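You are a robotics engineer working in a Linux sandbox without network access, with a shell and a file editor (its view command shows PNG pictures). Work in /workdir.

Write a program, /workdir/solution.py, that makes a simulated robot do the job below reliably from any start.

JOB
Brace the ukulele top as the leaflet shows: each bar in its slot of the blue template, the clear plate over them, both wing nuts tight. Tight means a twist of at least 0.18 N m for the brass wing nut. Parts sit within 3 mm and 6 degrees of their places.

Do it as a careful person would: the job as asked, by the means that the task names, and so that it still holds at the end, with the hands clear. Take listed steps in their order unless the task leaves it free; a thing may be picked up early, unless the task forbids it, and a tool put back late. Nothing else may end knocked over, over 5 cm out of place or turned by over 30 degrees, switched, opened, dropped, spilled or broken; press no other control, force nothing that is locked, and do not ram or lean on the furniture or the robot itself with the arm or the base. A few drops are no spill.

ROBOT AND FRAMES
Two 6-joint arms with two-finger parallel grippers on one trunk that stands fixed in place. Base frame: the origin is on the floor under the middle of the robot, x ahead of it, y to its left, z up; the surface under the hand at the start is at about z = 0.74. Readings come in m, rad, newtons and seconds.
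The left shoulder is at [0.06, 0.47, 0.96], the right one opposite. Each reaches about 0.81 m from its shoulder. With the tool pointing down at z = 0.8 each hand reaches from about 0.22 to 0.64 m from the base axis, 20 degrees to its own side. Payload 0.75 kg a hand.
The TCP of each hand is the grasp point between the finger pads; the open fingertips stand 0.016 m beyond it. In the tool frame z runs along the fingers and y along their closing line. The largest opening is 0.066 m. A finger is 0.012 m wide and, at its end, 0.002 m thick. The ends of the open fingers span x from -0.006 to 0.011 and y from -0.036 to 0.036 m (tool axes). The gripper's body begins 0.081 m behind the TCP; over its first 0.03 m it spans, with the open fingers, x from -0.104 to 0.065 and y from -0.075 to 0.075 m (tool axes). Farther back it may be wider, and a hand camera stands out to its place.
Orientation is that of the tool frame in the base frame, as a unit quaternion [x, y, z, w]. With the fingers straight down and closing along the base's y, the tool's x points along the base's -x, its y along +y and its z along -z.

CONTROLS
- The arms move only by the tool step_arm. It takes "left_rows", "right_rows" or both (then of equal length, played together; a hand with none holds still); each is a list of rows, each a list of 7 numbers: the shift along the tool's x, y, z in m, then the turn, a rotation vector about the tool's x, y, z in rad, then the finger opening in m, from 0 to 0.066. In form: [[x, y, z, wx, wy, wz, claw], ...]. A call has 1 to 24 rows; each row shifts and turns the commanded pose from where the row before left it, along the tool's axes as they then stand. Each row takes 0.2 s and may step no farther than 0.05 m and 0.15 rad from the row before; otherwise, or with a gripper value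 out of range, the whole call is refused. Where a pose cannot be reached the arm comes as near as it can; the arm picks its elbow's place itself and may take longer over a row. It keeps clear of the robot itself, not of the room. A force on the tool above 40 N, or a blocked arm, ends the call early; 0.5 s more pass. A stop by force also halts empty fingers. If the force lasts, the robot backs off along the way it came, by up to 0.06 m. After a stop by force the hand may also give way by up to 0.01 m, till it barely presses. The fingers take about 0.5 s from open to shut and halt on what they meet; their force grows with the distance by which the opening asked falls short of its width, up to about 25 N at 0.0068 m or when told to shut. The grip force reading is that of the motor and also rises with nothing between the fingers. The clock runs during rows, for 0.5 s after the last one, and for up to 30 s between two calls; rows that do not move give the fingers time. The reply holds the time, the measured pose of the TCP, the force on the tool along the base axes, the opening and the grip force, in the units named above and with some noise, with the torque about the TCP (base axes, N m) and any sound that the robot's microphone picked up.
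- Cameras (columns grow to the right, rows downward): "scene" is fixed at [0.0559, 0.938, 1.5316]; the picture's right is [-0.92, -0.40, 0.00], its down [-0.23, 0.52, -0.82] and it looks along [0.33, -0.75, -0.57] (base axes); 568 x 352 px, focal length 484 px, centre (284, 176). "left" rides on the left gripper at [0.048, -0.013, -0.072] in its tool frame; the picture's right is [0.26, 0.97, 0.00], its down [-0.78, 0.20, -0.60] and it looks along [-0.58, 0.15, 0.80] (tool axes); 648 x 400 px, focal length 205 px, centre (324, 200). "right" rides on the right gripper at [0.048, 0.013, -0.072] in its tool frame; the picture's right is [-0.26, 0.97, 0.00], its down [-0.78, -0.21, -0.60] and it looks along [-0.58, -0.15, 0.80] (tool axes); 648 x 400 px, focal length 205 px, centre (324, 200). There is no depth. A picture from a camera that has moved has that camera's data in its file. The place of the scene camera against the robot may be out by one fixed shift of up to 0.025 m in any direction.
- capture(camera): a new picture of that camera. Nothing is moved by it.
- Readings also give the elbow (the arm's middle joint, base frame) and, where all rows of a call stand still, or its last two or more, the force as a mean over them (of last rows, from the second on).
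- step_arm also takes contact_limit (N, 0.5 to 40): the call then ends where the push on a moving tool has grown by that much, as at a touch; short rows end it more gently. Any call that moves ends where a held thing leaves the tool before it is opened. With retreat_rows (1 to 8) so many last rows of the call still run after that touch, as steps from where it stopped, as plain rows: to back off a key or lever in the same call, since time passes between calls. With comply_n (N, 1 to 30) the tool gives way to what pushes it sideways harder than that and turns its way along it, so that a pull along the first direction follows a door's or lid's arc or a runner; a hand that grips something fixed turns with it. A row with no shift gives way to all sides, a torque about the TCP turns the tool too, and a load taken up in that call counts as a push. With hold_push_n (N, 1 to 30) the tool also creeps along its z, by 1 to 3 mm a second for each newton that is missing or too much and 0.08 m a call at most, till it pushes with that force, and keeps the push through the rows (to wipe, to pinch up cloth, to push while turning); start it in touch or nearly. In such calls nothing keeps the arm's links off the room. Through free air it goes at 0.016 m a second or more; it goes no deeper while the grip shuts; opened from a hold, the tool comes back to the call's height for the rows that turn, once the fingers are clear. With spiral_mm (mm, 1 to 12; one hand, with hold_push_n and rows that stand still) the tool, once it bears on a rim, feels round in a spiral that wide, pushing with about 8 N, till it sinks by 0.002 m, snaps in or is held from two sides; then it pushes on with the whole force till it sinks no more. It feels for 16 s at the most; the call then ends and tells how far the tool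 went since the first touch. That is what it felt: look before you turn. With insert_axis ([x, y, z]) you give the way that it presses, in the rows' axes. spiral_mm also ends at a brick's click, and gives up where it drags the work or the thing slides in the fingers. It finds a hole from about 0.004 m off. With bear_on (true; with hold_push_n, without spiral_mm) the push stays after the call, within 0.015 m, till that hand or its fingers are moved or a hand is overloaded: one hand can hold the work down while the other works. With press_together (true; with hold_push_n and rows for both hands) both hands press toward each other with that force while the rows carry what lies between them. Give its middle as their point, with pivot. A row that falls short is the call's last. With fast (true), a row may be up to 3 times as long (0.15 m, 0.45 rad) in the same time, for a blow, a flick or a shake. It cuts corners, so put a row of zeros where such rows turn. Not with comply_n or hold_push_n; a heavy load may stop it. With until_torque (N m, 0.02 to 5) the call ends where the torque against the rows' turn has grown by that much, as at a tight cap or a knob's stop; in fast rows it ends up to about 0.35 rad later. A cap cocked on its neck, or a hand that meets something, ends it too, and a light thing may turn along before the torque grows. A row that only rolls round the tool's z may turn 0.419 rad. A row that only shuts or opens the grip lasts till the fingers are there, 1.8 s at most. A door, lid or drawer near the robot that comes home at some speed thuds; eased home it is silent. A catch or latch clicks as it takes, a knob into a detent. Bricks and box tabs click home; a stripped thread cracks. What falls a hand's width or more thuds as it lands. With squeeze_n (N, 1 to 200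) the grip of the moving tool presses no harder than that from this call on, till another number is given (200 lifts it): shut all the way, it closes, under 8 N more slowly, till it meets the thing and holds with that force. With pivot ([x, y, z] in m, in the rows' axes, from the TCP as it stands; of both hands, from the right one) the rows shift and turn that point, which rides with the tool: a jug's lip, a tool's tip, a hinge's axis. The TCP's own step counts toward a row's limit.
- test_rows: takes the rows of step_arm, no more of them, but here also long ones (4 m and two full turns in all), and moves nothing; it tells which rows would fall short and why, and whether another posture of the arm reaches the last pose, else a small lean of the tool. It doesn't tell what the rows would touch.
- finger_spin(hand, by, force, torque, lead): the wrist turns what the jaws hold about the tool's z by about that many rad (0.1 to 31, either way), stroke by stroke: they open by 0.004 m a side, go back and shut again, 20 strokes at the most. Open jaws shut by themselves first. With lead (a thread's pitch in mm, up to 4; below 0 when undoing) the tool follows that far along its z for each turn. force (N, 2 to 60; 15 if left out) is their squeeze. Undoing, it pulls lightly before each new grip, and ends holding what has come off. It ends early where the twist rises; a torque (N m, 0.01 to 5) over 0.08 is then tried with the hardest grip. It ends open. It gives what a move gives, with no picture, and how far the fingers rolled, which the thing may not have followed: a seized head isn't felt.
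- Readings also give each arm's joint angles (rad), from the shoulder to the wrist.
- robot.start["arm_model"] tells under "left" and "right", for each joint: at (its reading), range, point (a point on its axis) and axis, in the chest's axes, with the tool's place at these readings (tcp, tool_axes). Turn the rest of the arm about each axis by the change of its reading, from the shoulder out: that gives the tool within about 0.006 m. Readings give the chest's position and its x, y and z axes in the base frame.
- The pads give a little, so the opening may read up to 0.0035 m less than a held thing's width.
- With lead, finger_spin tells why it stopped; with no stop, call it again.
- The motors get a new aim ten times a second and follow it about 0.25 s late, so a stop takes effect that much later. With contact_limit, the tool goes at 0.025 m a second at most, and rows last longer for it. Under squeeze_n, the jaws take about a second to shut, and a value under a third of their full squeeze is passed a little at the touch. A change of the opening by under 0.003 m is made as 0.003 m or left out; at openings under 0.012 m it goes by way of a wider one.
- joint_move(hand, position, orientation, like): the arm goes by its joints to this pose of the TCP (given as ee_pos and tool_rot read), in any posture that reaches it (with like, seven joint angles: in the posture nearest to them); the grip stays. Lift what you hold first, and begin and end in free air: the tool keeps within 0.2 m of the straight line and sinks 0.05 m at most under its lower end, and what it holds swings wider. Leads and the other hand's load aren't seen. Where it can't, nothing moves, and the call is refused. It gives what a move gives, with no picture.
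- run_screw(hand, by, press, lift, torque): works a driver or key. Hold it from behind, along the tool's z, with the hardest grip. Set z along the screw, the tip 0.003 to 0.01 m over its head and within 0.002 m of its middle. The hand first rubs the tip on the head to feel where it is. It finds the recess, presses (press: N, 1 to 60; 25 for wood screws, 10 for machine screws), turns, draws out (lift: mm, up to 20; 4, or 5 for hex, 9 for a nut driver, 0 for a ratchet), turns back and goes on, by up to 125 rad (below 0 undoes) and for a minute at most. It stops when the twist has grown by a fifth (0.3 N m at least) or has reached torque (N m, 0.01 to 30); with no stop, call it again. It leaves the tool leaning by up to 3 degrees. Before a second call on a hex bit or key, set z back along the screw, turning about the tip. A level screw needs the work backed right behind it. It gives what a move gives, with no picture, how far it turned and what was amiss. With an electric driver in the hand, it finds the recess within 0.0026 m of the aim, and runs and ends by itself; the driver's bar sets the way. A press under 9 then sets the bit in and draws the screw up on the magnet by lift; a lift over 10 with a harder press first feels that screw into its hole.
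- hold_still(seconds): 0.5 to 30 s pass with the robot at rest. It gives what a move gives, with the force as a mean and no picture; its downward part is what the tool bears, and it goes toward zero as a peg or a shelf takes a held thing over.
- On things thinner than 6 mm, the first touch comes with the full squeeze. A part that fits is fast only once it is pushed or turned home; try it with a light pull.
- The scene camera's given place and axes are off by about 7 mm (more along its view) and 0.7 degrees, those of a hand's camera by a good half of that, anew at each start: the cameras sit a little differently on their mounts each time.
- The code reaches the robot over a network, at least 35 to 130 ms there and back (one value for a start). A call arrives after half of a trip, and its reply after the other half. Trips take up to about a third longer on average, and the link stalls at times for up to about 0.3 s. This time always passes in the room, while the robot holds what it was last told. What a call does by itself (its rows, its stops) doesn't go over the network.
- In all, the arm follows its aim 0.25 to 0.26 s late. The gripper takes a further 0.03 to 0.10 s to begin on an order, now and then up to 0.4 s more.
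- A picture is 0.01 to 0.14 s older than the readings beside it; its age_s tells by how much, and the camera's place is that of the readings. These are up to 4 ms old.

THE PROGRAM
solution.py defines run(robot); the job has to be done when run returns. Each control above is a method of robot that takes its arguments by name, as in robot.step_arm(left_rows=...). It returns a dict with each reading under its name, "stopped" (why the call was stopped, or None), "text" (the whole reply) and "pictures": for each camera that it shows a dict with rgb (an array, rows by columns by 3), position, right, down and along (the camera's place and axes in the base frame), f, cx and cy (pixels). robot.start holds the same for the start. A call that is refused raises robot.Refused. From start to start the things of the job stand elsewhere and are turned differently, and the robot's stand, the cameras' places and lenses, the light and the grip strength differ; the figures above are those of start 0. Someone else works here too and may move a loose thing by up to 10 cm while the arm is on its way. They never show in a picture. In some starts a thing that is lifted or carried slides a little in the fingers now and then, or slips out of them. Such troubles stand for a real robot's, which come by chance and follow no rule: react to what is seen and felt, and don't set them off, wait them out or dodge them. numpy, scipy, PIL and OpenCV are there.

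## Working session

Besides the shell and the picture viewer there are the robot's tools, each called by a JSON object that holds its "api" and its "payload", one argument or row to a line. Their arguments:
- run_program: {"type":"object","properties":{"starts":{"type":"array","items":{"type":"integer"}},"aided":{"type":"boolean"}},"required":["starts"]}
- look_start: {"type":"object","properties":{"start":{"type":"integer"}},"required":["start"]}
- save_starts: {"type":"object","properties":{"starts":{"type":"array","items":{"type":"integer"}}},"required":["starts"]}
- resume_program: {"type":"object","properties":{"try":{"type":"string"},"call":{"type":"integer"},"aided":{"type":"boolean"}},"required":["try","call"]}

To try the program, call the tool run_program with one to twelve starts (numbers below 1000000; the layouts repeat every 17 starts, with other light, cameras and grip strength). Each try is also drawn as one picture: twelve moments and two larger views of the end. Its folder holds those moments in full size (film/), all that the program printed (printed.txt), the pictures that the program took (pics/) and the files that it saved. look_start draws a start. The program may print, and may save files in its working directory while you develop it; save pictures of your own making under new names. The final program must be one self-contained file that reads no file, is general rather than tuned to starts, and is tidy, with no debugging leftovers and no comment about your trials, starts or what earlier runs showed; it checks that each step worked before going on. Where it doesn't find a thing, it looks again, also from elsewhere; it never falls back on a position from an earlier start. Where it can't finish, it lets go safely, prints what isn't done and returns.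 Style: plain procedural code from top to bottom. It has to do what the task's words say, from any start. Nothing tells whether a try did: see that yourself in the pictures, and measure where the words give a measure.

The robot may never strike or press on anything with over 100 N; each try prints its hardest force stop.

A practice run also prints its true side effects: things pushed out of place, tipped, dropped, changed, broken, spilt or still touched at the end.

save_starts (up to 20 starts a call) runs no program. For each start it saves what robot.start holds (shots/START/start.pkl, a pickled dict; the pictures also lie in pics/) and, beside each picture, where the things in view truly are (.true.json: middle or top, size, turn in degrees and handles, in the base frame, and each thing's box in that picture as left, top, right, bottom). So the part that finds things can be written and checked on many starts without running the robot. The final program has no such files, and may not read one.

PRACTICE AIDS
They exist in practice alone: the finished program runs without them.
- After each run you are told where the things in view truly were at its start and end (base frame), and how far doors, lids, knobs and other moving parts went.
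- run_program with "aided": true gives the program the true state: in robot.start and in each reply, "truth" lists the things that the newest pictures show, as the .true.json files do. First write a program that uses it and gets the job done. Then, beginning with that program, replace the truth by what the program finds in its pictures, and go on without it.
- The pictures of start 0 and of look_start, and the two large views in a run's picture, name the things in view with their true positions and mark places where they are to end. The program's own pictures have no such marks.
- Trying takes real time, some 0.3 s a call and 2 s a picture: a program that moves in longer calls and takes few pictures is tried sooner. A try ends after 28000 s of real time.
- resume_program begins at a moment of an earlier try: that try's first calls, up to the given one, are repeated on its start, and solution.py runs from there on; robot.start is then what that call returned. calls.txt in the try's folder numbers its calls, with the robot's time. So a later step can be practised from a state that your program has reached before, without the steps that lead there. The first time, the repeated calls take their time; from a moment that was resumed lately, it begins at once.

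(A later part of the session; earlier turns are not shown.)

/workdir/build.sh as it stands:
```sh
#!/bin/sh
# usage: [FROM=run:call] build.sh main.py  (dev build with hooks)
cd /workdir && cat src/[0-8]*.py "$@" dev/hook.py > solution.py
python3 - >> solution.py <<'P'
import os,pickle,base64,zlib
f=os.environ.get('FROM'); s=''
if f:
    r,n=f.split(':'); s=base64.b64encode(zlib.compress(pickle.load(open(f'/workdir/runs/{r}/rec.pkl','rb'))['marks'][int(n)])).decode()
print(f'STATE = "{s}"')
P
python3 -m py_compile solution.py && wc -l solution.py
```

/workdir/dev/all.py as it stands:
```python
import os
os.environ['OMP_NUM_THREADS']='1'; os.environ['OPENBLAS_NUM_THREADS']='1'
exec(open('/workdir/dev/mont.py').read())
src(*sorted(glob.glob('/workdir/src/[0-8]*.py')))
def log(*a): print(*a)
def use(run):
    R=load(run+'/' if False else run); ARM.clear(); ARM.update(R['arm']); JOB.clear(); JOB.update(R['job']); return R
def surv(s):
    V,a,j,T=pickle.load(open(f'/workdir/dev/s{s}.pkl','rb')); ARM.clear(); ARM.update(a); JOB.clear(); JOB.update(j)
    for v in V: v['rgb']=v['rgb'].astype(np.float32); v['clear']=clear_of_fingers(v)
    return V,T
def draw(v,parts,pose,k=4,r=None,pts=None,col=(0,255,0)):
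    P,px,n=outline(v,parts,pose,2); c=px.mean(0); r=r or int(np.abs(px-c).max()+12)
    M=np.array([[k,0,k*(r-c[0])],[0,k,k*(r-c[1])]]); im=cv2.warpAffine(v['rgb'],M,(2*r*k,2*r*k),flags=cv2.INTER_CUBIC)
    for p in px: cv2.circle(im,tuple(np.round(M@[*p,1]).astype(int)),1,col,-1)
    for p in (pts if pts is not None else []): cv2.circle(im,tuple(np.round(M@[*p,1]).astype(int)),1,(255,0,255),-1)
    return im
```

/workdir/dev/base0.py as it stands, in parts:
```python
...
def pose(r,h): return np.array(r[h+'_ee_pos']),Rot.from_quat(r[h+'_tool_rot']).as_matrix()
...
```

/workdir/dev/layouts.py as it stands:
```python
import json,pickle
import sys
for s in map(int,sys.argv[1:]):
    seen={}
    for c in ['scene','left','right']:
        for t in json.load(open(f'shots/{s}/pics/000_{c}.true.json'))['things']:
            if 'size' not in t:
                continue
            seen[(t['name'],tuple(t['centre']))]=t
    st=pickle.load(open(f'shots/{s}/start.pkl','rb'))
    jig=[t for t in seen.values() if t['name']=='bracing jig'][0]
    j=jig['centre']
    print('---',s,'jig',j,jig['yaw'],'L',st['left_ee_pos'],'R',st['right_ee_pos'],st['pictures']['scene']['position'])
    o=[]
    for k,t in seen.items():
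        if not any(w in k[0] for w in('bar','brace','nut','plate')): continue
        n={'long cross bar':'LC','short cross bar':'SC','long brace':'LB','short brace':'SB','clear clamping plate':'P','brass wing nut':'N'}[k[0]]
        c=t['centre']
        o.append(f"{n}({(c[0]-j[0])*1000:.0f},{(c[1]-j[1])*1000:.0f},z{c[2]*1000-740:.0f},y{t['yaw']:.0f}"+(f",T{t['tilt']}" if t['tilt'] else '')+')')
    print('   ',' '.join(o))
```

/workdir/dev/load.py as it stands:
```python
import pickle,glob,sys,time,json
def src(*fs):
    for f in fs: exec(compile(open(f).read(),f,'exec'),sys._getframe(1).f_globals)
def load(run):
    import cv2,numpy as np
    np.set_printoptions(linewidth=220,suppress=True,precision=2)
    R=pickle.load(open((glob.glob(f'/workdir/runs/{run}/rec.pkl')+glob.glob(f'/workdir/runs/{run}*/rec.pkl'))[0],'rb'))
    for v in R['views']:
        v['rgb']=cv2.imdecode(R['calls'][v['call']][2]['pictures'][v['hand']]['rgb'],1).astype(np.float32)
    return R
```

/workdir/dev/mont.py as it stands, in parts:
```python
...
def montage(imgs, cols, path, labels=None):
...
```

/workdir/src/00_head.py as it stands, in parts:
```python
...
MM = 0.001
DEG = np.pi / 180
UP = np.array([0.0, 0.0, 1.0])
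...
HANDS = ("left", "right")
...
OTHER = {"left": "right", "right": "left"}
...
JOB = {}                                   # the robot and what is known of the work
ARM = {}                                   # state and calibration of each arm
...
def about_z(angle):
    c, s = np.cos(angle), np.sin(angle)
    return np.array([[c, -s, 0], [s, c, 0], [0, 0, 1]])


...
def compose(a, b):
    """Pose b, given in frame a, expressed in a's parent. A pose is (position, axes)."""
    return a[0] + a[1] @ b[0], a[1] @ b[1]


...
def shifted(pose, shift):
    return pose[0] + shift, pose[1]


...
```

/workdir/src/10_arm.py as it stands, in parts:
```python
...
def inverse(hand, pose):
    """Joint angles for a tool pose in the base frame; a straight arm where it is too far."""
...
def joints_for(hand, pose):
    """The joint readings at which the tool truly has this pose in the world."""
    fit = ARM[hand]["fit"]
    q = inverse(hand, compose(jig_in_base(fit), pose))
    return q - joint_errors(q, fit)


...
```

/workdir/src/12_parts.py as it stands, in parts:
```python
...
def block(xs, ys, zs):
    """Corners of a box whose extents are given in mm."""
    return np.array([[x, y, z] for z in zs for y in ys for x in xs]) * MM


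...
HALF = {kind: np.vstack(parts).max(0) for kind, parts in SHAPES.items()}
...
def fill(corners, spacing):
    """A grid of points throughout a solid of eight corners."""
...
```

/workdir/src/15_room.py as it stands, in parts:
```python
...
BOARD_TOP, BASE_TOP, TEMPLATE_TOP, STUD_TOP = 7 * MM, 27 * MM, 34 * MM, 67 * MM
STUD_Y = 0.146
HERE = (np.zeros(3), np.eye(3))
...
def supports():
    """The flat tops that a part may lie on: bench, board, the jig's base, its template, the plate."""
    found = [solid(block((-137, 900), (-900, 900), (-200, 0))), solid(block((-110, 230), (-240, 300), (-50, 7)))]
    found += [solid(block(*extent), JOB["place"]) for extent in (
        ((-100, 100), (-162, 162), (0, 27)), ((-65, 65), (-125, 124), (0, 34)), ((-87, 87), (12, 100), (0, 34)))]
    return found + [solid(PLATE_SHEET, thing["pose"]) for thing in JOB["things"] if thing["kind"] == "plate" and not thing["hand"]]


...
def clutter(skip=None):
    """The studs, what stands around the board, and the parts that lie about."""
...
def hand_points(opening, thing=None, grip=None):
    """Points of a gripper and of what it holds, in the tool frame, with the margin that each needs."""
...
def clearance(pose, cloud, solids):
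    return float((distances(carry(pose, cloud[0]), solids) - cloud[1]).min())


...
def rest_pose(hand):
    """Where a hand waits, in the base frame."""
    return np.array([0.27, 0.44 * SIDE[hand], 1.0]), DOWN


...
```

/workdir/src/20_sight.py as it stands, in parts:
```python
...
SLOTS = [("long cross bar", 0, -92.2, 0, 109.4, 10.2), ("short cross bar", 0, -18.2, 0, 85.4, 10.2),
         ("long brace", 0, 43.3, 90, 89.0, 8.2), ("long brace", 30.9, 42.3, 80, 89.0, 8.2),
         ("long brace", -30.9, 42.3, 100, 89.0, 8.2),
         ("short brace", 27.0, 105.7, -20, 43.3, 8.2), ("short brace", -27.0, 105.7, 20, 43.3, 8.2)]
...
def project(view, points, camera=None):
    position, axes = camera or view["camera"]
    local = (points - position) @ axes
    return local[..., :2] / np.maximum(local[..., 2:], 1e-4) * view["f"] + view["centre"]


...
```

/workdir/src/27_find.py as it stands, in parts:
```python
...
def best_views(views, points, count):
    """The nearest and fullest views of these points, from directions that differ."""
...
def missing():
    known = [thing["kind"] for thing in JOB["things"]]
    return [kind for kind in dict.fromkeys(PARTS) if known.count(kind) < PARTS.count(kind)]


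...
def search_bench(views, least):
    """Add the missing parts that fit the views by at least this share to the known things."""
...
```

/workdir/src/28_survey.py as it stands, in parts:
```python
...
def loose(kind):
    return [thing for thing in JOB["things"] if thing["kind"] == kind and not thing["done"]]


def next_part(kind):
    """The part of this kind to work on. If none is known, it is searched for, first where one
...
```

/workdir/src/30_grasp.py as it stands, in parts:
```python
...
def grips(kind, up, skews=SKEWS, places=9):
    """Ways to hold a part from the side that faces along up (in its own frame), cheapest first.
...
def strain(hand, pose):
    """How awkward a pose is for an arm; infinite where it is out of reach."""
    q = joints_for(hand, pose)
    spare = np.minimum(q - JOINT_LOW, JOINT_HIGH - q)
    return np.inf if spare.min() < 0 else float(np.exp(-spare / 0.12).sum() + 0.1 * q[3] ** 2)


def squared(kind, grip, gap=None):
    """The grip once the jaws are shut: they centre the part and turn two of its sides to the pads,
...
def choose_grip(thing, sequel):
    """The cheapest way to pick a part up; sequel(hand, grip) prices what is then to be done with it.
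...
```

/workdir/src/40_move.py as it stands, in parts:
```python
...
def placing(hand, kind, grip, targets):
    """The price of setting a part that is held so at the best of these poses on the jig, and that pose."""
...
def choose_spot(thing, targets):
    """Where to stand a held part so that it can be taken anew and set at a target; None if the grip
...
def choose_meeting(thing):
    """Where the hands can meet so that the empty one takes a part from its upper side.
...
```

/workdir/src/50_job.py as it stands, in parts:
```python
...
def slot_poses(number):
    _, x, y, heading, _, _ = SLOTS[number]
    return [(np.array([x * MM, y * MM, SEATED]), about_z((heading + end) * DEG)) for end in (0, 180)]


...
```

```bash
cd /workdir && ./build.sh && cat dev/mont.py && cat > dev/t14.py <<'E'
exec(open('/workdir/dev/all.py').read())
NAME={'brass wing nut':'wing nut','clear clamping plate':'plate'}
def show(pose):
    a = pose[1]
    return f"({pose[0][0]*1000:.0f},{pose[0][1]*1000:.0f},{pose[0][2]*1000:.0f} y{np.degrees(np.arctan2(a[1,0],a[0,0])):.0f} p{np.degrees(np.arcsin(a[2,0])):.0f} r{np.degrees(np.arctan2(a[2,1],a[2,2])):.0f})"
def log(*a): pass
import os
for s in map(int,sys.argv[1:]):
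    V,T=surv(s); JOB.update(things=[],place=HERE,barren=[],last=np.zeros(3),chance=np.random.default_rng(0),filled=[])
    fn=f'/workdir/dev/things{s}.pkl'
    if os.path.exists(fn): JOB['things']=pickle.load(open(fn,'rb'))
    else:
        search_bench(V,0.5); pickle.dump(JOB['things'],open(fn,'wb'))
    for h in HANDS:
        ARM[h]['q']=ARM[h]['goal']=inverse(h,rest_pose(h)); ARM[h]['gap']=0.066
    print('LAYOUT',s,JOB['jig'][0].round(3),missing())
    seq=[(SLOTS[n][0],slot_poses(n)) for n in range(7)]+[('plate',[((STUD_TOP + 17 * MM) * UP, about_z(angle * DEG)) for angle in (90, -90)])]+[('wing nut',[(np.array([0, y, STUD_TOP + HALF["wing nut"][2]]), about_z(angle * DEG)) for angle in range(0, 360, 45)]) for y in (-STUD_Y,STUD_Y)]
    for kind,targets in seq:
        if not loose(kind): continue
        th=next_part(kind); t=time.time(); limit=DETOUR*(1+2*(kind=='plate'))
        def sequel(hand, grip): return min(placing(hand, kind, grip, targets)[0], limit)
        try: price,hand,grip,op,depth=choose_grip(th,sequel)
        except Setback as e: print('  ',kind,show(th['pose']),e); continue
        g=squared(kind,grip); pp,tg=placing(hand,kind,g,targets)
        line_=f"  {kind} {show(th['pose'])} {hand} price {price:.1f} place {pp:.1f} grip {show(grip)} op {op*1000:.0f} d {depth*1000:.1f} {time.time()-t:.1f}s"
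        if pp>limit+1 and kind!='plate':
            th.update(hand=hand,grip=g); ARM[hand]['gap']=0.01; t=time.time()
            spot=choose_spot(th,targets)
            if spot is None:
                try:
                    part,g2,op2=choose_meeting(th); line_+=f"\n      meet {show(part)} g2 {show(g2)} {time.time()-t:.1f}s"; t=time.time()
                    th.update(hand=OTHER[hand],grip=squared(kind,g2)); ARM[OTHER[hand]]['gap']=0.01
                    spot=choose_spot(th,targets)
                except Setback as e: line_+=f"\n      {e}"
            line_+=f"\n      spot {spot and show(spot)} {time.time()-t:.1f}s"
            for h in HANDS: ARM[h]['gap']=0.066
            tg=targets[0]
        print(line_,flush=True)
        th.update(hand=None,done=True,pose=tg if tg is not None else targets[0])
        if kind=='plate': th['pose']=(PLATE_ON_BARS*UP,th['pose'][1])
E
(python3 dev/t14.py 1 2 4 5 6 7 > /tmp/a.txt 2>&1 & python3 dev/t14.py 8 9 11 13 14 16 > /tmp/b.txt 2>&1; wait); cat /tmp/a.txt /tmp/b.txt
```

```text
2015 solution.py
exec(open('/workdir/dev/load.py').read())
import cv2, numpy as np
def montage(imgs, cols, path, labels=None):
    h=max(i.shape[0] for i in imgs); w=max(i.shape[1] for i in imgs)
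    rows=(len(imgs)+cols-1)//cols
    M=np.zeros((rows*h,cols*w,3),np.uint8)
    for k,i in enumerate(imgs):
        i=np.clip(i,0,255).astype(np.uint8).copy()
        if labels: cv2.putText(i,str(labels[k]),(4,14),0,0.45,(255,255,0),1)
        M[k//cols*h:k//cols*h+i.shape[0],k%cols*w:k%cols*w+i.shape[1]]=i
    cv2.imwrite(path,M[...,::-1])
LAYOUT 1 [ 0.438 -0.011  0.74 ] []
  long cross bar (205,238,14 y90 p0 r0) left price 8.0 place inf grip (49,3,15 y178 p7 r-166) op 28 d 7.1 3.0s
      spot (-83,-60,34 y90 p0 r0) 0.7s
  short cross bar (160,238,14 y90 p0 r0) left price 6.0 place 3.8 grip (39,2,17 y178 p14 r-173) op 27 d 5.7 3.9s
  long brace (116,238,14 y90 p0 r0) left price 1.4 place 0.2 grip (7,0,14 y180 p14 r180) op 23 d 8.5 2.1s
  long brace (71,238,14 y90 p0 r0) left price 1.9 place 0.7 grip (17,0,14 y180 p21 r180) op 23 d 8.5 3.3s
  long brace (4,214,14 y-0 p0 r0) left price 1.1 place 0.2 grip (1,0,15 y180 p-7 r180) op 23 d 8.5 2.0s
  short brace (-27,273,14 y9 p0 r0) left price 1.1 place 0.1 grip (1,0,15 y180 p-7 r180) op 23 d 8.5 3.5s
  short brace (-102,298,12 y45 p-10 r-10) left price 1.2 place 0.1 grip (5,0,14 y180 p7 r180) op 23 d 8.5 3.2s
  plate (176,-1,24 y90 p0 r0) right price 11.0 place 4.1 grip (-48,4,16 y14 p24 r149) op 42 d 6.6 2.6s
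  wing nut (-73,-234,16 y16 p0 r0) right price 1.4 place 0.0 grip (5,0,10 y180 p7 r180) op 31 d 6.0 0.1s
   wing nut (126,-262,6 y155 p0 r-125) neither hand can get at the wing nut
LAYOUT 2 [0.455 0.09  0.74 ] []
  long cross bar (-8,244,14 y91 p0 r0) left price 1.7 place 0.6 grip (-9,0,14 y-0 p21 r-180) op 25 d 8.5 1.9s
  short cross bar (167,218,14 y83 p0 r0) left price 1.6 place 0.1 grip (-1,2,15 y-1 p-7 r173) op 27 d 8.5 1.5s
  long brace (25,238,14 y90 p0 r0) left price 1.0 place 0.0 grip (3,0,14 y180 p0 r180) op 23 d 8.5 2.3s
  long brace (92,277,14 y1 p0 r0) left price 1.1 place 0.1 grip (1,0,15 y180 p-7 r180) op 23 d 8.5 1.5s
  long brace (107,312,4 y-4 p0 r-90) left price 12.0 place inf grip (-29,-15,-3 y0 p-0 r-76) op 18 d 4.1 8.7s
      meet (-83,-111,146 y-150 p17 r-58) g2 (18,0,16 y0 p-14 r-180) 2.5s
      spot (-83,-60,34 y-90 p0 r0) 0.7s
  short brace (-60,257,14 y85 p0 r0) left price 1.0 place 0.0 grip (-3,0,14 y-0 p0 r-180) op 23 d 8.5 2.6s
  short brace (-98,292,11 y126 p-4 r-7) left price 1.1 place 0.0 grip (-5,0,14 y-0 p7 r-180) op 23 d 8.5 1.5s
  plate (175,-1,24 y90 p0 r0) left price 4.8 place 0.6 grip (28,3,14 y172 p20 r-158) op 41 d 9.4 1.3s
  wing nut (178,-219,16 y95 p0 r0) right price 7.4 place inf grip (0,9,10 y-90 p35 r180) op 50 d 7.0 0.1s
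      spot (-83,-140,36 y90 p0 r0) 0.6s
  wing nut (-50,-215,16 y132 p0 r0) right price 5.9 place inf grip (0,0,10 y180 p0 r180) op 31 d 6.0 0.2s
      spot (-83,-100,36 y90 p0 r0) 0.6s
LAYOUT 4 [ 0.407 -0.119  0.74 ] []
  long cross bar (206,238,14 y90 p0 r0) left price 7.9 place inf grip (38,3,16 y178 p7 r-166) op 28 d 5.7 3.2s
      spot (-43,180,14 y180 p0 r0) 0.7s
   short cross bar (252,290,7 y76 p0 r0) neither hand can get at the short cross bar
  long brace (-103,295,14 y110 p0 r0) left price 1.8 place 0.6 grip (-11,0,13 y-0 p28 r-180) op 23 d 8.5 2.2s
  long brace (109,265,14 y101 p0 r0) left price 5.6 place inf grip (5,0,14 y180 p7 r180) op 23 d 8.5 6.3s
      spot (-43,180,14 y180 p0 r0) 0.6s
  long brace (71,238,14 y90 p0 r0) left price 1.7 place 0.6 grip (7,0,14 y180 p14 r180) op 23 d 8.5 2.4s
  short brace (-20,238,14 y90 p0 r0) left price 1.4 place 0.3 grip (7,0,14 y180 p14 r180) op 23 d 8.5 2.7s
  short brace (-61,228,14 y80 p0 r0) left price 1.3 place 0.3 grip (5,0,14 y180 p7 r180) op 23 d 8.5 4.0s
  plate (175,0,24 y90 p0 r0) right price 1.6 place 0.2 grip (-9,1,9 y3 p21 r173) op 38 d 15.0 0.7s
  wing nut (-51,-194,16 y21 p0 r0) right price 1.4 place 0.0 grip (0,0,10 y180 p0 r180) op 31 d 6.0 0.1s
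  wing nut (65,-225,16 y28 p0 r0) right price 1.7 place 0.3 grip (7,0,10 y180 p14 r180) op 31 d 6.0 0.1s
LAYOUT 5 [0.42  0.013 0.74 ] []
  long cross bar (204,242,14 y90 p0 r0) left price 6.5 place inf grip (38,2,14 y179 p7 r-173) op 27 d 8.5 2.8s
      spot (-83,-60,34 y90 p0 r0) 0.7s
  short cross bar (22,231,14 y86 p0 r0) left price 1.8 place 0.7 grip (-9,0,14 y-0 p21 r-180) op 25 d 8.5 2.6s
  long brace (132,237,14 y28 p0 r0) left price 1.2 place 0.1 grip (-5,0,14 y-0 p7 r-180) op 23 d 8.5 1.9s
  long brace (-23,256,14 y109 p0 r0) left price 1.3 place 0.3 grip (-7,0,14 y-0 p14 r-180) op 23 d 8.5 2.5s
  long brace (70,240,14 y90 p0 r0) left price 1.1 place 0.1 grip (-1,0,15 y0 p-7 r-180) op 23 d 8.5 2.3s
  short brace (-107,310,9 y76 p-12 r-1) left price 1.2 place 0.1 grip (1,0,15 y180 p-7 r180) op 23 d 8.5 3.1s
  short brace (-125,-7,7 y98 p0 r0) left price 1.1 place 0.1 grip (-1,0,15 y0 p-7 r-180) op 23 d 8.5 2.6s
  plate (177,1,24 y90 p0 r0) right price 4.1 place 1.0 grip (-31,2,11 y10 p34 r163) op 40 d 12.2 1.3s
  wing nut (-69,-198,16 y146 p0 r0) right price 1.4 place 0.0 grip (0,0,10 y0 p0 r180) op 31 d 6.0 0.1s
  wing nut (59,-262,6 y1 p0 r125) right price 7.0 place inf grip (0,7,-8 y90 p48 r0) op 50 d 5.6 0.2s
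      the hands cannot meet to turn the wing nut upright
      spot None 0.7s
LAYOUT 6 [0.31  0.043 0.74 ] []
  long cross bar (206,238,14 y90 p0 r0) left price 1.5 place 0.2 grip (-5,2,14 y1 p7 r173) op 27 d 8.5 3.1s
  short cross bar (159,238,14 y90 p0 r0) left price 1.0 place 0.0 grip (-3,0,14 y-0 p0 r-180) op 25 d 8.5 1.5s
  long brace (-18,282,14 y173 p0 r0) left price 1.1 place 0.0 grip (-5,0,14 y-0 p7 r-180) op 23 d 8.5 1.2s
  long brace (70,238,14 y90 p0 r0) left price 1.0 place 0.0 grip (-3,0,14 y-0 p0 r-180) op 23 d 8.5 2.0s
  long brace (142,303,14 y0 p-0 r-109) left price 12.2 place inf grip (3,-12,-7 y180 p0 r62) op 21 d 5.5 11.4s
      meet (-69,-49,140 y58 p-31 r-70) g2 (-37,0,16 y180 p-21 r180) 1.8s
      spot (117,-180,14 y90 p0 r0) 1.2s
  short brace (129,199,14 y94 p0 r0) left price 1.0 place 0.0 grip (-3,0,14 y-0 p0 r-180) op 23 d 8.5 2.9s
  short brace (-93,214,14 y72 p0 r0) left price 1.1 place 0.0 grip (-5,0,14 y-0 p7 r-180) op 23 d 8.5 2.5s
  plate (175,0,24 y90 p0 r0) left price 1.0 place 0.1 grip (7,0,10 y180 p14 r180) op 36 d 15.0 0.5s
  wing nut (-67,-223,16 y54 p0 r0) right price 1.4 place 0.0 grip (5,0,10 y180 p7 r180) op 31 d 6.0 0.1s
  wing nut (-13,-262,6 y4 p0 r125) right price 7.2 place inf grip (0,11,-4 y-90 p-41 r0) op 50 d 5.6 0.1s
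      the hands cannot meet to turn the wing nut upright
      spot None 0.5s
LAYOUT 7 [ 0.404 -0.038  0.74 ] []
  long cross bar (207,238,14 y90 p0 r0) left price 6.1 place inf grip (-1,2,15 y-1 p-7 r173) op 27 d 8.5 2.4s
      spot (-83,-60,34 y90 p0 r0) 0.5s
  short cross bar (-3,238,14 y162 p0 r0) left price 1.5 place 0.5 grip (-7,0,14 y-0 p14 r-180) op 25 d 8.5 1.1s
  long brace (116,238,14 y90 p0 r0) left price 1.1 place 0.1 grip (5,0,14 y180 p7 r180) op 23 d 8.5 1.8s
  long brace (62,249,14 y88 p0 r0) left price 1.2 place 0.2 grip (-5,0,14 y-0 p7 r-180) op 23 d 8.5 2.1s
  long brace (-133,253,7 y106 p0 r180) left price 5.5 place inf grip (-14,0,-14 y0 p-7 r-0) op 23 d 8.5 2.5s
      meet (8,28,140 y171 p-59 r-78) g2 (22,0,12 y-0 p35 r-180) 7.9s
      spot (-83,-100,34 y-90 p0 r0) 0.8s
  short brace (-1,279,14 y7 p0 r0) left price 1.0 place 0.1 grip (3,0,14 y180 p0 r180) op 23 d 8.5 2.5s
  short brace (-35,185,14 y11 p0 r0) left price 1.0 place 0.0 grip (-6,0,14 y-0 p0 r-180) op 23 d 8.5 3.7s
  plate (175,-1,24 y90 p0 r0) right price 3.5 place 0.8 grip (-29,2,11 y7 p27 r164) op 40 d 12.2 0.9s
  wing nut (15,-200,16 y43 p0 r0) right price 1.4 place 0.0 grip (1,0,11 y180 p-7 r180) op 31 d 6.0 0.1s
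  wing nut (170,-232,16 y108 p0 r0) right price 6.1 place inf grip (0,0,10 y180 p0 r180) op 31 d 6.0 0.1s
      spot (-83,-20,36 y90 p0 r0) 0.7s
LAYOUT 8 [ 0.371 -0.054  0.74 ] []
  long cross bar (207,237,14 y90 p0 r0) left price 5.9 place inf grip (-1,2,15 y-1 p-7 r173) op 27 d 8.5 4.1s
      spot (117,100,14 y90 p0 r0) 0.6s
  short cross bar (161,237,14 y90 p0 r0) left price 4.6 place 1.8 grip (-17,2,15 y3 p21 r173) op 27 d 7.1 5.3s
  long brace (26,238,14 y90 p0 r0) left price 1.2 place 0.2 grip (-1,0,15 y0 p-7 r-180) op 23 d 8.5 2.5s
  long brace (132,223,14 y87 p0 r0) left price 1.4 place 0.3 grip (1,0,16 y0 p-14 r-180) op 23 d 8.5 2.4s
  long brace (80,253,14 y79 p0 r0) left price 1.1 place 0.1 grip (-1,0,15 y0 p-7 r-180) op 23 d 8.5 2.4s
  short brace (-20,240,14 y162 p0 r0) left price 1.1 place 0.1 grip (-3,0,14 y-0 p0 r-180) op 23 d 8.5 2.9s
  short brace (-78,288,14 y17 p0 r0) left price 1.0 place 0.0 grip (3,0,14 y180 p0 r180) op 23 d 8.5 3.1s
  plate (175,0,24 y90 p0 r0) right price 1.2 place 0.1 grip (-7,1,10 y2 p14 r173) op 38 d 15.0 0.8s
  wing nut (11,-210,16 y45 p0 r0) right price 1.4 place 0.0 grip (5,0,10 y180 p7 r180) op 31 d 6.0 0.1s
  wing nut (-91,-250,10 y69 p17 r7) right price 2.0 place 0.4 grip (7,0,10 y180 p14 r180) op 31 d 6.0 0.1s
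LAYOUT 9 [0.482 0.091 0.74 ] []
  long cross bar (209,237,14 y90 p0 r0) left price 3.8 place 0.8 grip (-7,3,13 y3 p14 r166) op 28 d 8.5 2.3s
  short cross bar (163,237,14 y90 p0 r0) left price 1.4 place 0.1 grip (-1,0,15 y0 p-7 r-180) op 25 d 8.5 1.6s
  long brace (118,237,14 y90 p0 r0) left price 1.1 place 0.0 grip (3,0,14 y180 p0 r180) op 23 d 8.5 2.3s
  long brace (73,238,14 y90 p0 r0) left price 1.1 place 0.1 grip (3,0,14 y180 p0 r180) op 23 d 8.5 2.7s
  long brace (10,254,14 y89 p0 r0) left price 1.0 place 0.0 grip (-3,0,14 y-0 p0 r-180) op 23 d 8.5 2.3s
  short brace (-119,283,9 y53 p7 r-11) left price 1.6 place 0.1 grip (1,-2,15 y2 p-14 r-173) op 25 d 8.5 3.2s
  short brace (-123,198,7 y88 p0 r0) left price 1.3 place 0.0 grip (-5,0,14 y-0 p7 r-180) op 17 d 8.5 5.3s
  plate (176,-1,24 y90 p0 r0) left price 3.9 place 0.8 grip (29,2,11 y173 p27 r-164) op 40 d 12.2 1.2s
  wing nut (-33,-230,16 y136 p0 r0) right price 1.5 place 0.1 grip (-1,0,11 y0 p-7 r180) op 31 d 6.0 0.1s
   wing nut (176,-260,6 y-0 p0 r125) neither hand can get at the wing nut
LAYOUT 11 [ 0.458 -0.026  0.74 ] []
   long cross bar (204,308,5 y0 p0 r-90) neither hand can get at the long cross bar
  short cross bar (162,238,14 y90 p0 r0) left price 6.2 place inf grip (21,2,14 y179 p7 r-173) op 27 d 8.5 3.1s
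      spot (-83,-40,34 y90 p0 r0) 0.6s
  long brace (116,239,14 y90 p0 r0) left price 1.5 place 0.3 grip (7,0,14 y180 p14 r180) op 23 d 8.5 1.8s
  long brace (33,261,14 y96 p0 r0) left price 1.8 place 0.7 grip (9,0,14 y180 p21 r180) op 23 d 8.5 3.1s
  long brace (72,238,14 y90 p0 r0) left price 1.2 place 0.2 grip (5,0,14 y180 p7 r180) op 23 d 8.5 2.4s
  short brace (-26,230,14 y41 p0 r0) left price 1.1 place 0.2 grip (-1,0,15 y0 p-7 r-180) op 23 d 8.5 3.6s
  short brace (-105,299,12 y20 p-6 r-13) left price 1.1 place 0.1 grip (5,0,14 y180 p7 r180) op 23 d 8.5 2.2s
  plate (176,-1,24 y90 p0 r0) right price 13.0 place 5.5 grip (-65,4,17 y10 p18 r150) op 42 d 6.6 3.0s
  wing nut (31,-218,16 y20 p0 r0) right price 1.4 place 0.0 grip (1,0,11 y180 p-7 r180) op 31 d 6.0 0.1s
  wing nut (132,-228,16 y25 p0 r0) right price 6.0 place inf grip (-1,0,12 y180 p-14 r180) op 31 d 6.0 0.1s
      spot (-83,-20,36 y90 p0 r0) 0.8s
LAYOUT 13 [ 0.37  -0.006  0.74 ] []
  long cross bar (208,238,14 y90 p0 r0) left price 5.8 place inf grip (-1,2,15 y-1 p-7 r173) op 27 d 8.5 4.6s
      spot (117,60,14 y90 p0 r0) 0.8s
  short cross bar (96,247,14 y87 p0 r0) left price 1.2 place 0.3 grip (-5,0,14 y-0 p7 r-180) op 25 d 8.5 2.0s
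  long brace (27,238,14 y90 p0 r0) left price 1.0 place 0.1 grip (-3,0,14 y-0 p0 r-180) op 23 d 8.5 2.1s
  long brace (55,221,14 y92 p0 r0) left price 1.1 place 0.1 grip (-5,0,14 y-0 p7 r-180) op 23 d 8.5 2.3s
  long brace (-81,-107,34 y90 p0 r0) right price 1.1 place 0.1 grip (5,0,14 y180 p7 r180) op 23 d 8.5 2.3s
  short brace (-92,255,14 y14 p0 r0) left price 1.1 place 0.0 grip (-1,0,15 y0 p-7 r-180) op 23 d 8.5 2.8s
  short brace (-41,281,14 y120 p0 r0) left price 1.0 place 0.0 grip (-5,0,14 y-0 p7 r-180) op 23 d 8.5 1.9s
  plate (176,-0,24 y90 p0 r0) right price 1.9 place 0.4 grip (-11,1,9 y4 p28 r172) op 38 d 15.0 0.8s
  wing nut (-27,-261,6 y-0 p0 r125) right price 7.0 place inf grip (0,7,-8 y90 p48 r0) op 50 d 5.6 0.2s
      the hands cannot meet to turn the wing nut upright
      spot None 0.5s
  wing nut (-89,-253,7 y-1 p19 r90) right price 13.0 place inf grip (2,16,-1 y-90 p90 r180) op 40 d 1.4 0.1s
      the hands cannot meet to turn the wing nut upright
      spot None 0.6s
LAYOUT 14 [0.408 0.092 0.74 ] ['wing nut']
  long cross bar (206,238,14 y90 p0 r0) left price 1.8 place 0.4 grip (-1,2,15 y-1 p-7 r173) op 27 d 8.5 2.9s
  short cross bar (161,239,14 y90 p0 r0) left price 1.1 place 0.1 grip (3,0,14 y180 p0 r180) op 25 d 8.5 1.8s
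  long brace (70,239,14 y90 p0 r0) left price 1.0 place 0.0 grip (3,0,14 y180 p0 r180) op 23 d 8.5 2.2s
  long brace (116,239,14 y90 p0 r0) left price 1.0 place 0.0 grip (3,0,14 y180 p0 r180) op 23 d 8.5 2.3s
  long brace (25,239,14 y90 p0 r0) left price 1.0 place 0.0 grip (-3,0,14 y-0 p0 r-180) op 23 d 8.5 2.0s
  short brace (-20,279,14 y166 p0 r0) left price 1.0 place 0.0 grip (-3,0,14 y-0 p0 r-180) op 23 d 8.5 2.0s
  short brace (-119,279,10 y20 p11 r-4) left price 1.4 place 0.1 grip (7,0,14 y180 p14 r180) op 23 d 8.5 2.3s
  plate (175,0,24 y90 p0 r0) left price 2.1 place 0.4 grip (11,1,9 y176 p28 r-172) op 38 d 15.0 0.9s
  wing nut (-78,-235,16 y159 p0 r0) right price 1.4 place 0.0 grip (1,0,11 y180 p-7 r180) op 31 d 6.0 0.1s
LAYOUT 16 [0.467 0.08  0.74 ] []
  long cross bar (206,238,14 y90 p0 r0) left price 4.3 place 1.1 grip (-1,4,15 y-177 p-14 r-166) op 28 d 8.5 1.9s
  short cross bar (160,238,14 y90 p0 r0) left price 1.5 place 0.1 grip (5,2,14 y179 p7 r-173) op 27 d 8.5 1.4s
  long brace (25,238,14 y90 p0 r0) left price 1.0 place 0.0 grip (3,0,14 y180 p0 r180) op 23 d 8.5 1.9s
  long brace (116,238,14 y90 p0 r0) left price 1.4 place 0.1 grip (5,0,14 y180 p7 r180) op 17 d 8.5 4.2s
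  long brace (94,261,14 y89 p0 r0) left price 1.0 place 0.0 grip (3,0,14 y180 p0 r180) op 23 d 8.5 2.1s
  short brace (-113,240,10 y166 p-19 r-4) left price 1.5 place 0.1 grip (-1,0,16 y180 p-14 r180) op 23 d 8.5 1.8s
  short brace (-73,282,14 y133 p0 r0) left price 1.0 place 0.0 grip (-3,0,14 y-0 p0 r-180) op 23 d 8.5 1.8s
  plate (175,-1,24 y90 p0 r0) left price 4.7 place 0.6 grip (28,3,14 y172 p20 r-158) op 41 d 9.4 1.3s
  wing nut (-80,-236,16 y108 p0 r0) right price 1.5 place 0.1 grip (1,0,11 y180 p-7 r180) op 31 d 6.0 0.1s
   wing nut (140,-256,7 y4 p-18 r89) neither hand can get at the wing nut
```

```bash
cd /workdir && for s in 1 5 6 9 13 14 16 2 4 11; do python3 dev/layouts.py $s | grep -E "T(9|1[0-9])[0-9]|^[0-9]" | cut -c1-400; done; cat > dev/t15.py <<'E'
exec(open('/workdir/dev/all.py').read())
def setup(s):
    V,T=surv(s); JOB.update(things=pickle.load(open(f'/workdir/dev/things{s}.pkl','rb')),place=HERE,barren=[],last=np.zeros(3),chance=np.random.default_rng(0),filled=[])
    for h in HANDS:
        ARM[h]['q']=ARM[h]['goal']=inverse(h,rest_pose(h)); ARM[h]['gap']=0.066
    return V,T
if __name__=='__main__':
    V,T=setup(1)
    th=[t for t in JOB['things'] if t['kind']=='wing nut' and t['pose'][1][2,2]<0.5][0]
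    for price,grip,w,d in grips('wing nut',th['pose'][1][2])[:8]:
        p=compose(th['pose'],grip); c=hand_points(w+0.0035)
        print(price,strain('right',p),joints_for('right',p).round(2),clearance(shifted(p,0.0056*UP),c,clutter(th)),clearance(shifted(p,0.0056*UP),c,supports()))
E
python3 dev/t15.py
```

```text
    LC(205,238,z13,y-90) SC(160,238,z13,y-90) LB(115,238,z13,y-90) LB(70,238,z13,y-90) LB(4,214,z13,y180) SB(-28,273,z13,y9) SB(-102,298,z13,y-136,T14) P(175,0,z20,y-90) N(124,-263,z6,y-24,T125) N(-74,-233,z15,y15)
    LC(205,238,z13,y-90) SC(23,229,z13,y86) LB(134,234,z13,y28) LB(70,238,z13,y-90) LB(-21,256,z13,y109) SB(-105,309,z11,y75,T13) SB(-125,-6,z6,y-83) P(175,0,z20,y-90) N(-70,-198,z15,y-33) N(57,-262,z6,y-179,T125)
    LC(205,238,z13,y-90) SC(160,238,z13,y-90) LB(143,305,z7,y180,T125) LB(70,238,z13,y-90) LB(-18,282,z13,y173) SB(129,198,z13,y-86) P(175,0,z20,y-90) N(-14,-261,z6,y-176,T125) N(-67,-223,z15,y54)
    LC(205,238,z13,y-90) SC(160,238,z13,y-90) LB(115,238,z13,y-90) LB(70,238,z13,y-90) LB(8,254,z13,y89) SB(-121,282,z10,y52,T14) SB(-124,198,z6,y-92) P(175,0,z20,y-90) N(176,-259,z6,y180,T125) N(-32,-229,z15,y136)
    LC(205,238,z13,y-90) SC(94,247,z13,y86) LB(254,328,z6,y-67) LB(53,221,z13,y92) LB(25,238,z13,y-90) SB(-42,280,z13,y121) P(175,0,z20,y-90) N(-28,-260,z6,y0,T125) N(-90,-252,z7,y-1,T90)
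    LC(205,238,z13,y-90) SC(160,238,z13,y-90) LB(115,238,z13,y-90) LB(70,238,z13,y-90) LB(25,238,z13,y-90) SB(-20,279,z13,y166) SB(-116,279,z11,y-161,T14) P(175,0,z20,y-90) N(201,-255,z7,y-174,T90) N(-77,-235,z15,y-21)
    LC(205,238,z13,y-90) SC(160,238,z13,y-90) LB(115,238,z13,y-90) LB(93,261,z13,y-92) LB(25,238,z13,y-90) SB(-74,281,z13,y134) SB(-112,240,z12,y166,T17) P(175,0,z20,y-90) N(139,-254,z7,y-176,T90) N(-79,-234,z15,y-73)
    LC(-9,244,z13,y-89) SC(167,219,z13,y83) LB(92,276,z13,y-179) LB(106,312,z3,y-4,T90) LB(25,238,z13,y-90) SB(-98,291,z13,y-54) SB(-60,257,z13,y85) P(175,0,z20,y-90) N(177,-219,z15,y95) N(-51,-215,z15,y-48)
    LC(205,238,z13,y-90) SC(251,290,z4,y76,T90) LB(109,265,z13,y101) LB(70,238,z13,y-90) LB(-103,294,z13,y110) SB(-20,238,z13,y-90) SB(-61,228,z13,y-100) P(175,0,z20,y-90) N(-51,-194,z15,y21) N(65,-224,z15,y27)
    LC(202,307,z4,y-179,T90) SC(160,238,z13,y-90) LB(115,238,z13,y-90) LB(70,238,z13,y-90) LB(32,261,z13,y96) SB(-27,229,z13,y-139) SB(-106,298,z13,y-160,T14) P(175,0,z20,y-90) N(31,-217,z15,y-160) N(131,-228,z15,y-155)
1.0 0.28422888809740715 [ 0.31  0.35  0.72  0.09  1.22 -0.86] -0.0072308346161787836 0.004596487459470348
1.0 0.23909455940950536 [0.31 0.37 0.77 0.09 1.2  2.27] -0.008745713147597079 0.004596487459470348
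1.0149262535695487 0.1550790302037715 [ 0.28  0.42  0.87  0.2   1.06 -0.95] -0.008678301034123804 0.004036596918579078
1.0149262535695487 0.7115958140468314 [ 0.35  0.25  0.53  0.01  1.41 -0.81] -0.0056505781019389086 0.004024409984238573
1.0149262535695487 0.5413246233924252 [0.34 0.28 0.58 0.   1.38 2.33] -0.007154164958502119 0.004036596918579078
1.0149262535695487 0.13805827048949948 [0.27 0.44 0.91 0.2  1.05 2.18] -0.010181887890687014 0.004024409984238573
1.059705014278195 0.10939467406030295 [ 0.25  0.47  1.    0.33  0.93 -1.07] -0.009971398965406653 0.0035595915396530323
1.059705014278195 inf [ 0.38  0.06  0.17 -0.07  1.68 -0.8 ] -0.003961089476253999 0.003535399350093089
```

```bash
cd /workdir && cat > dev/t16.py <<'E'
exec(open('/workdir/dev/t15.py').read().split("if __name__")[0])
import json
ims=[];lab=[]
for s,p in [(1,(124,-263,6)),(9,(176,-259,6)),(14,(201,-255,7)),(13,(-60,-255,7))]:
    V,T=setup(s); p=np.array(p)*MM
    if s==1:
        for x in T: print({k:(np.round(v*1000) if k=='p' else v) for k,v in x.items() if k in('name','p','size','yaw')})
    for v in best_views(V,p[None],3):
        c=project(v,p); k=3; r=70
        M=np.array([[k,0,k*(r-c[0])],[0,k,k*(r-c[1])]]); im=cv2.warpAffine(v['rgb'],M,(2*r*k,2*r*k),flags=cv2.INTER_CUBIC)
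        for b in (block((-100, 170), (-490, -280), (0, 31)),block((170, 300), (-450, -300), (0, 50))):
            px=project(v,fill(b[[4,5,6,7,4,5,6,7]],0.01))
            for q in px: cv2.circle(im,tuple(np.round(M@[*q,1]).astype(int)),1,(0,255,0),-1)
        ims.append(im); lab.append(s)
montage(ims,3,'/tmp/m.png',lab)
E
python3 dev/t16.py
```

```text
{'name': 'long cross bar', 'size': [0.108, 0.009, 0.013], 'yaw': -90.0, 'p': array([205., 238.,  13.])}
{'name': 'short cross bar', 'size': [0.084, 0.009, 0.013], 'yaw': -90.0, 'p': array([160., 238.,  13.])}
{'name': 'long brace', 'size': [0.088, 0.007, 0.013], 'yaw': -90.0, 'p': array([115., 238.,  13.])}
{'name': 'long brace', 'size': [0.088, 0.007, 0.013], 'yaw': -90.0, 'p': array([ 70., 238.,  13.])}
{'name': 'long brace', 'size': [0.088, 0.007, 0.013], 'yaw': 180.0, 'p': array([  4., 214.,  13.])}
{'name': 'short brace', 'size': [0.042, 0.007, 0.013], 'yaw': 9.0, 'p': array([-28., 273.,  13.])}
{'name': 'short brace', 'size': [0.042, 0.007, 0.013], 'yaw': -136.0, 'p': array([-102.,  298.,   13.])}
{'name': 'clear clamping plate', 'size': [0.32, 0.084, 0.026], 'yaw': -90.0, 'p': array([175.,   0.,  20.])}
{'name': 'brass wing nut', 'size': [0.034, 0.015, 0.017], 'yaw': -24.0, 'p': array([ 124., -263.,    6.])}
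{'name': 'brass wing nut', 'size': [0.034, 0.015, 0.017], 'yaw': 15.0, 'p': array([ -74., -233.,   15.])}
{'name': 'bracing jig', 'size': [0.324, 0.2, 0.06], 'yaw': -90.0, 'p': array([ 0.,  0., 37.])}
{'name': 'fret wax bottle', 'size': [0.046, 0.046, 0.052], 'yaw': -90.0, 'p': array([-30., 340.,  26.])}
{'name': 'green job board', 'size': [0.54, 0.34, 0.007], 'yaw': -90.0, 'p': array([60., 30.,  3.])}
{'name': 'fretboard oil bottle', 'size': [0.028, 0.028, 0.08], 'yaw': -90.0, 'p': array([ 45., 340.,  40.])}
{'name': 'string cleaner bottle', 'size': [0.022, 0.022, 0.085], 'yaw': -90.0, 'p': array([115., 340.,  42.])}
{'name': 'guitar polish bottle', 'size': [0.038, 0.038, 0.1], 'yaw': -90.0, 'p': array([190., 340.,  50.])}
{'name': 'wooden care kit', 'size': [0.21, 0.27, 0.03], 'yaw': -90.0, 'p': array([  35., -385.,   15.])}
{'name': 'bracing leaflet', 'size': [0.42, 0.193, 0.265], 'yaw': -90.0, 'p': array([340.,  30., 133.])}
```

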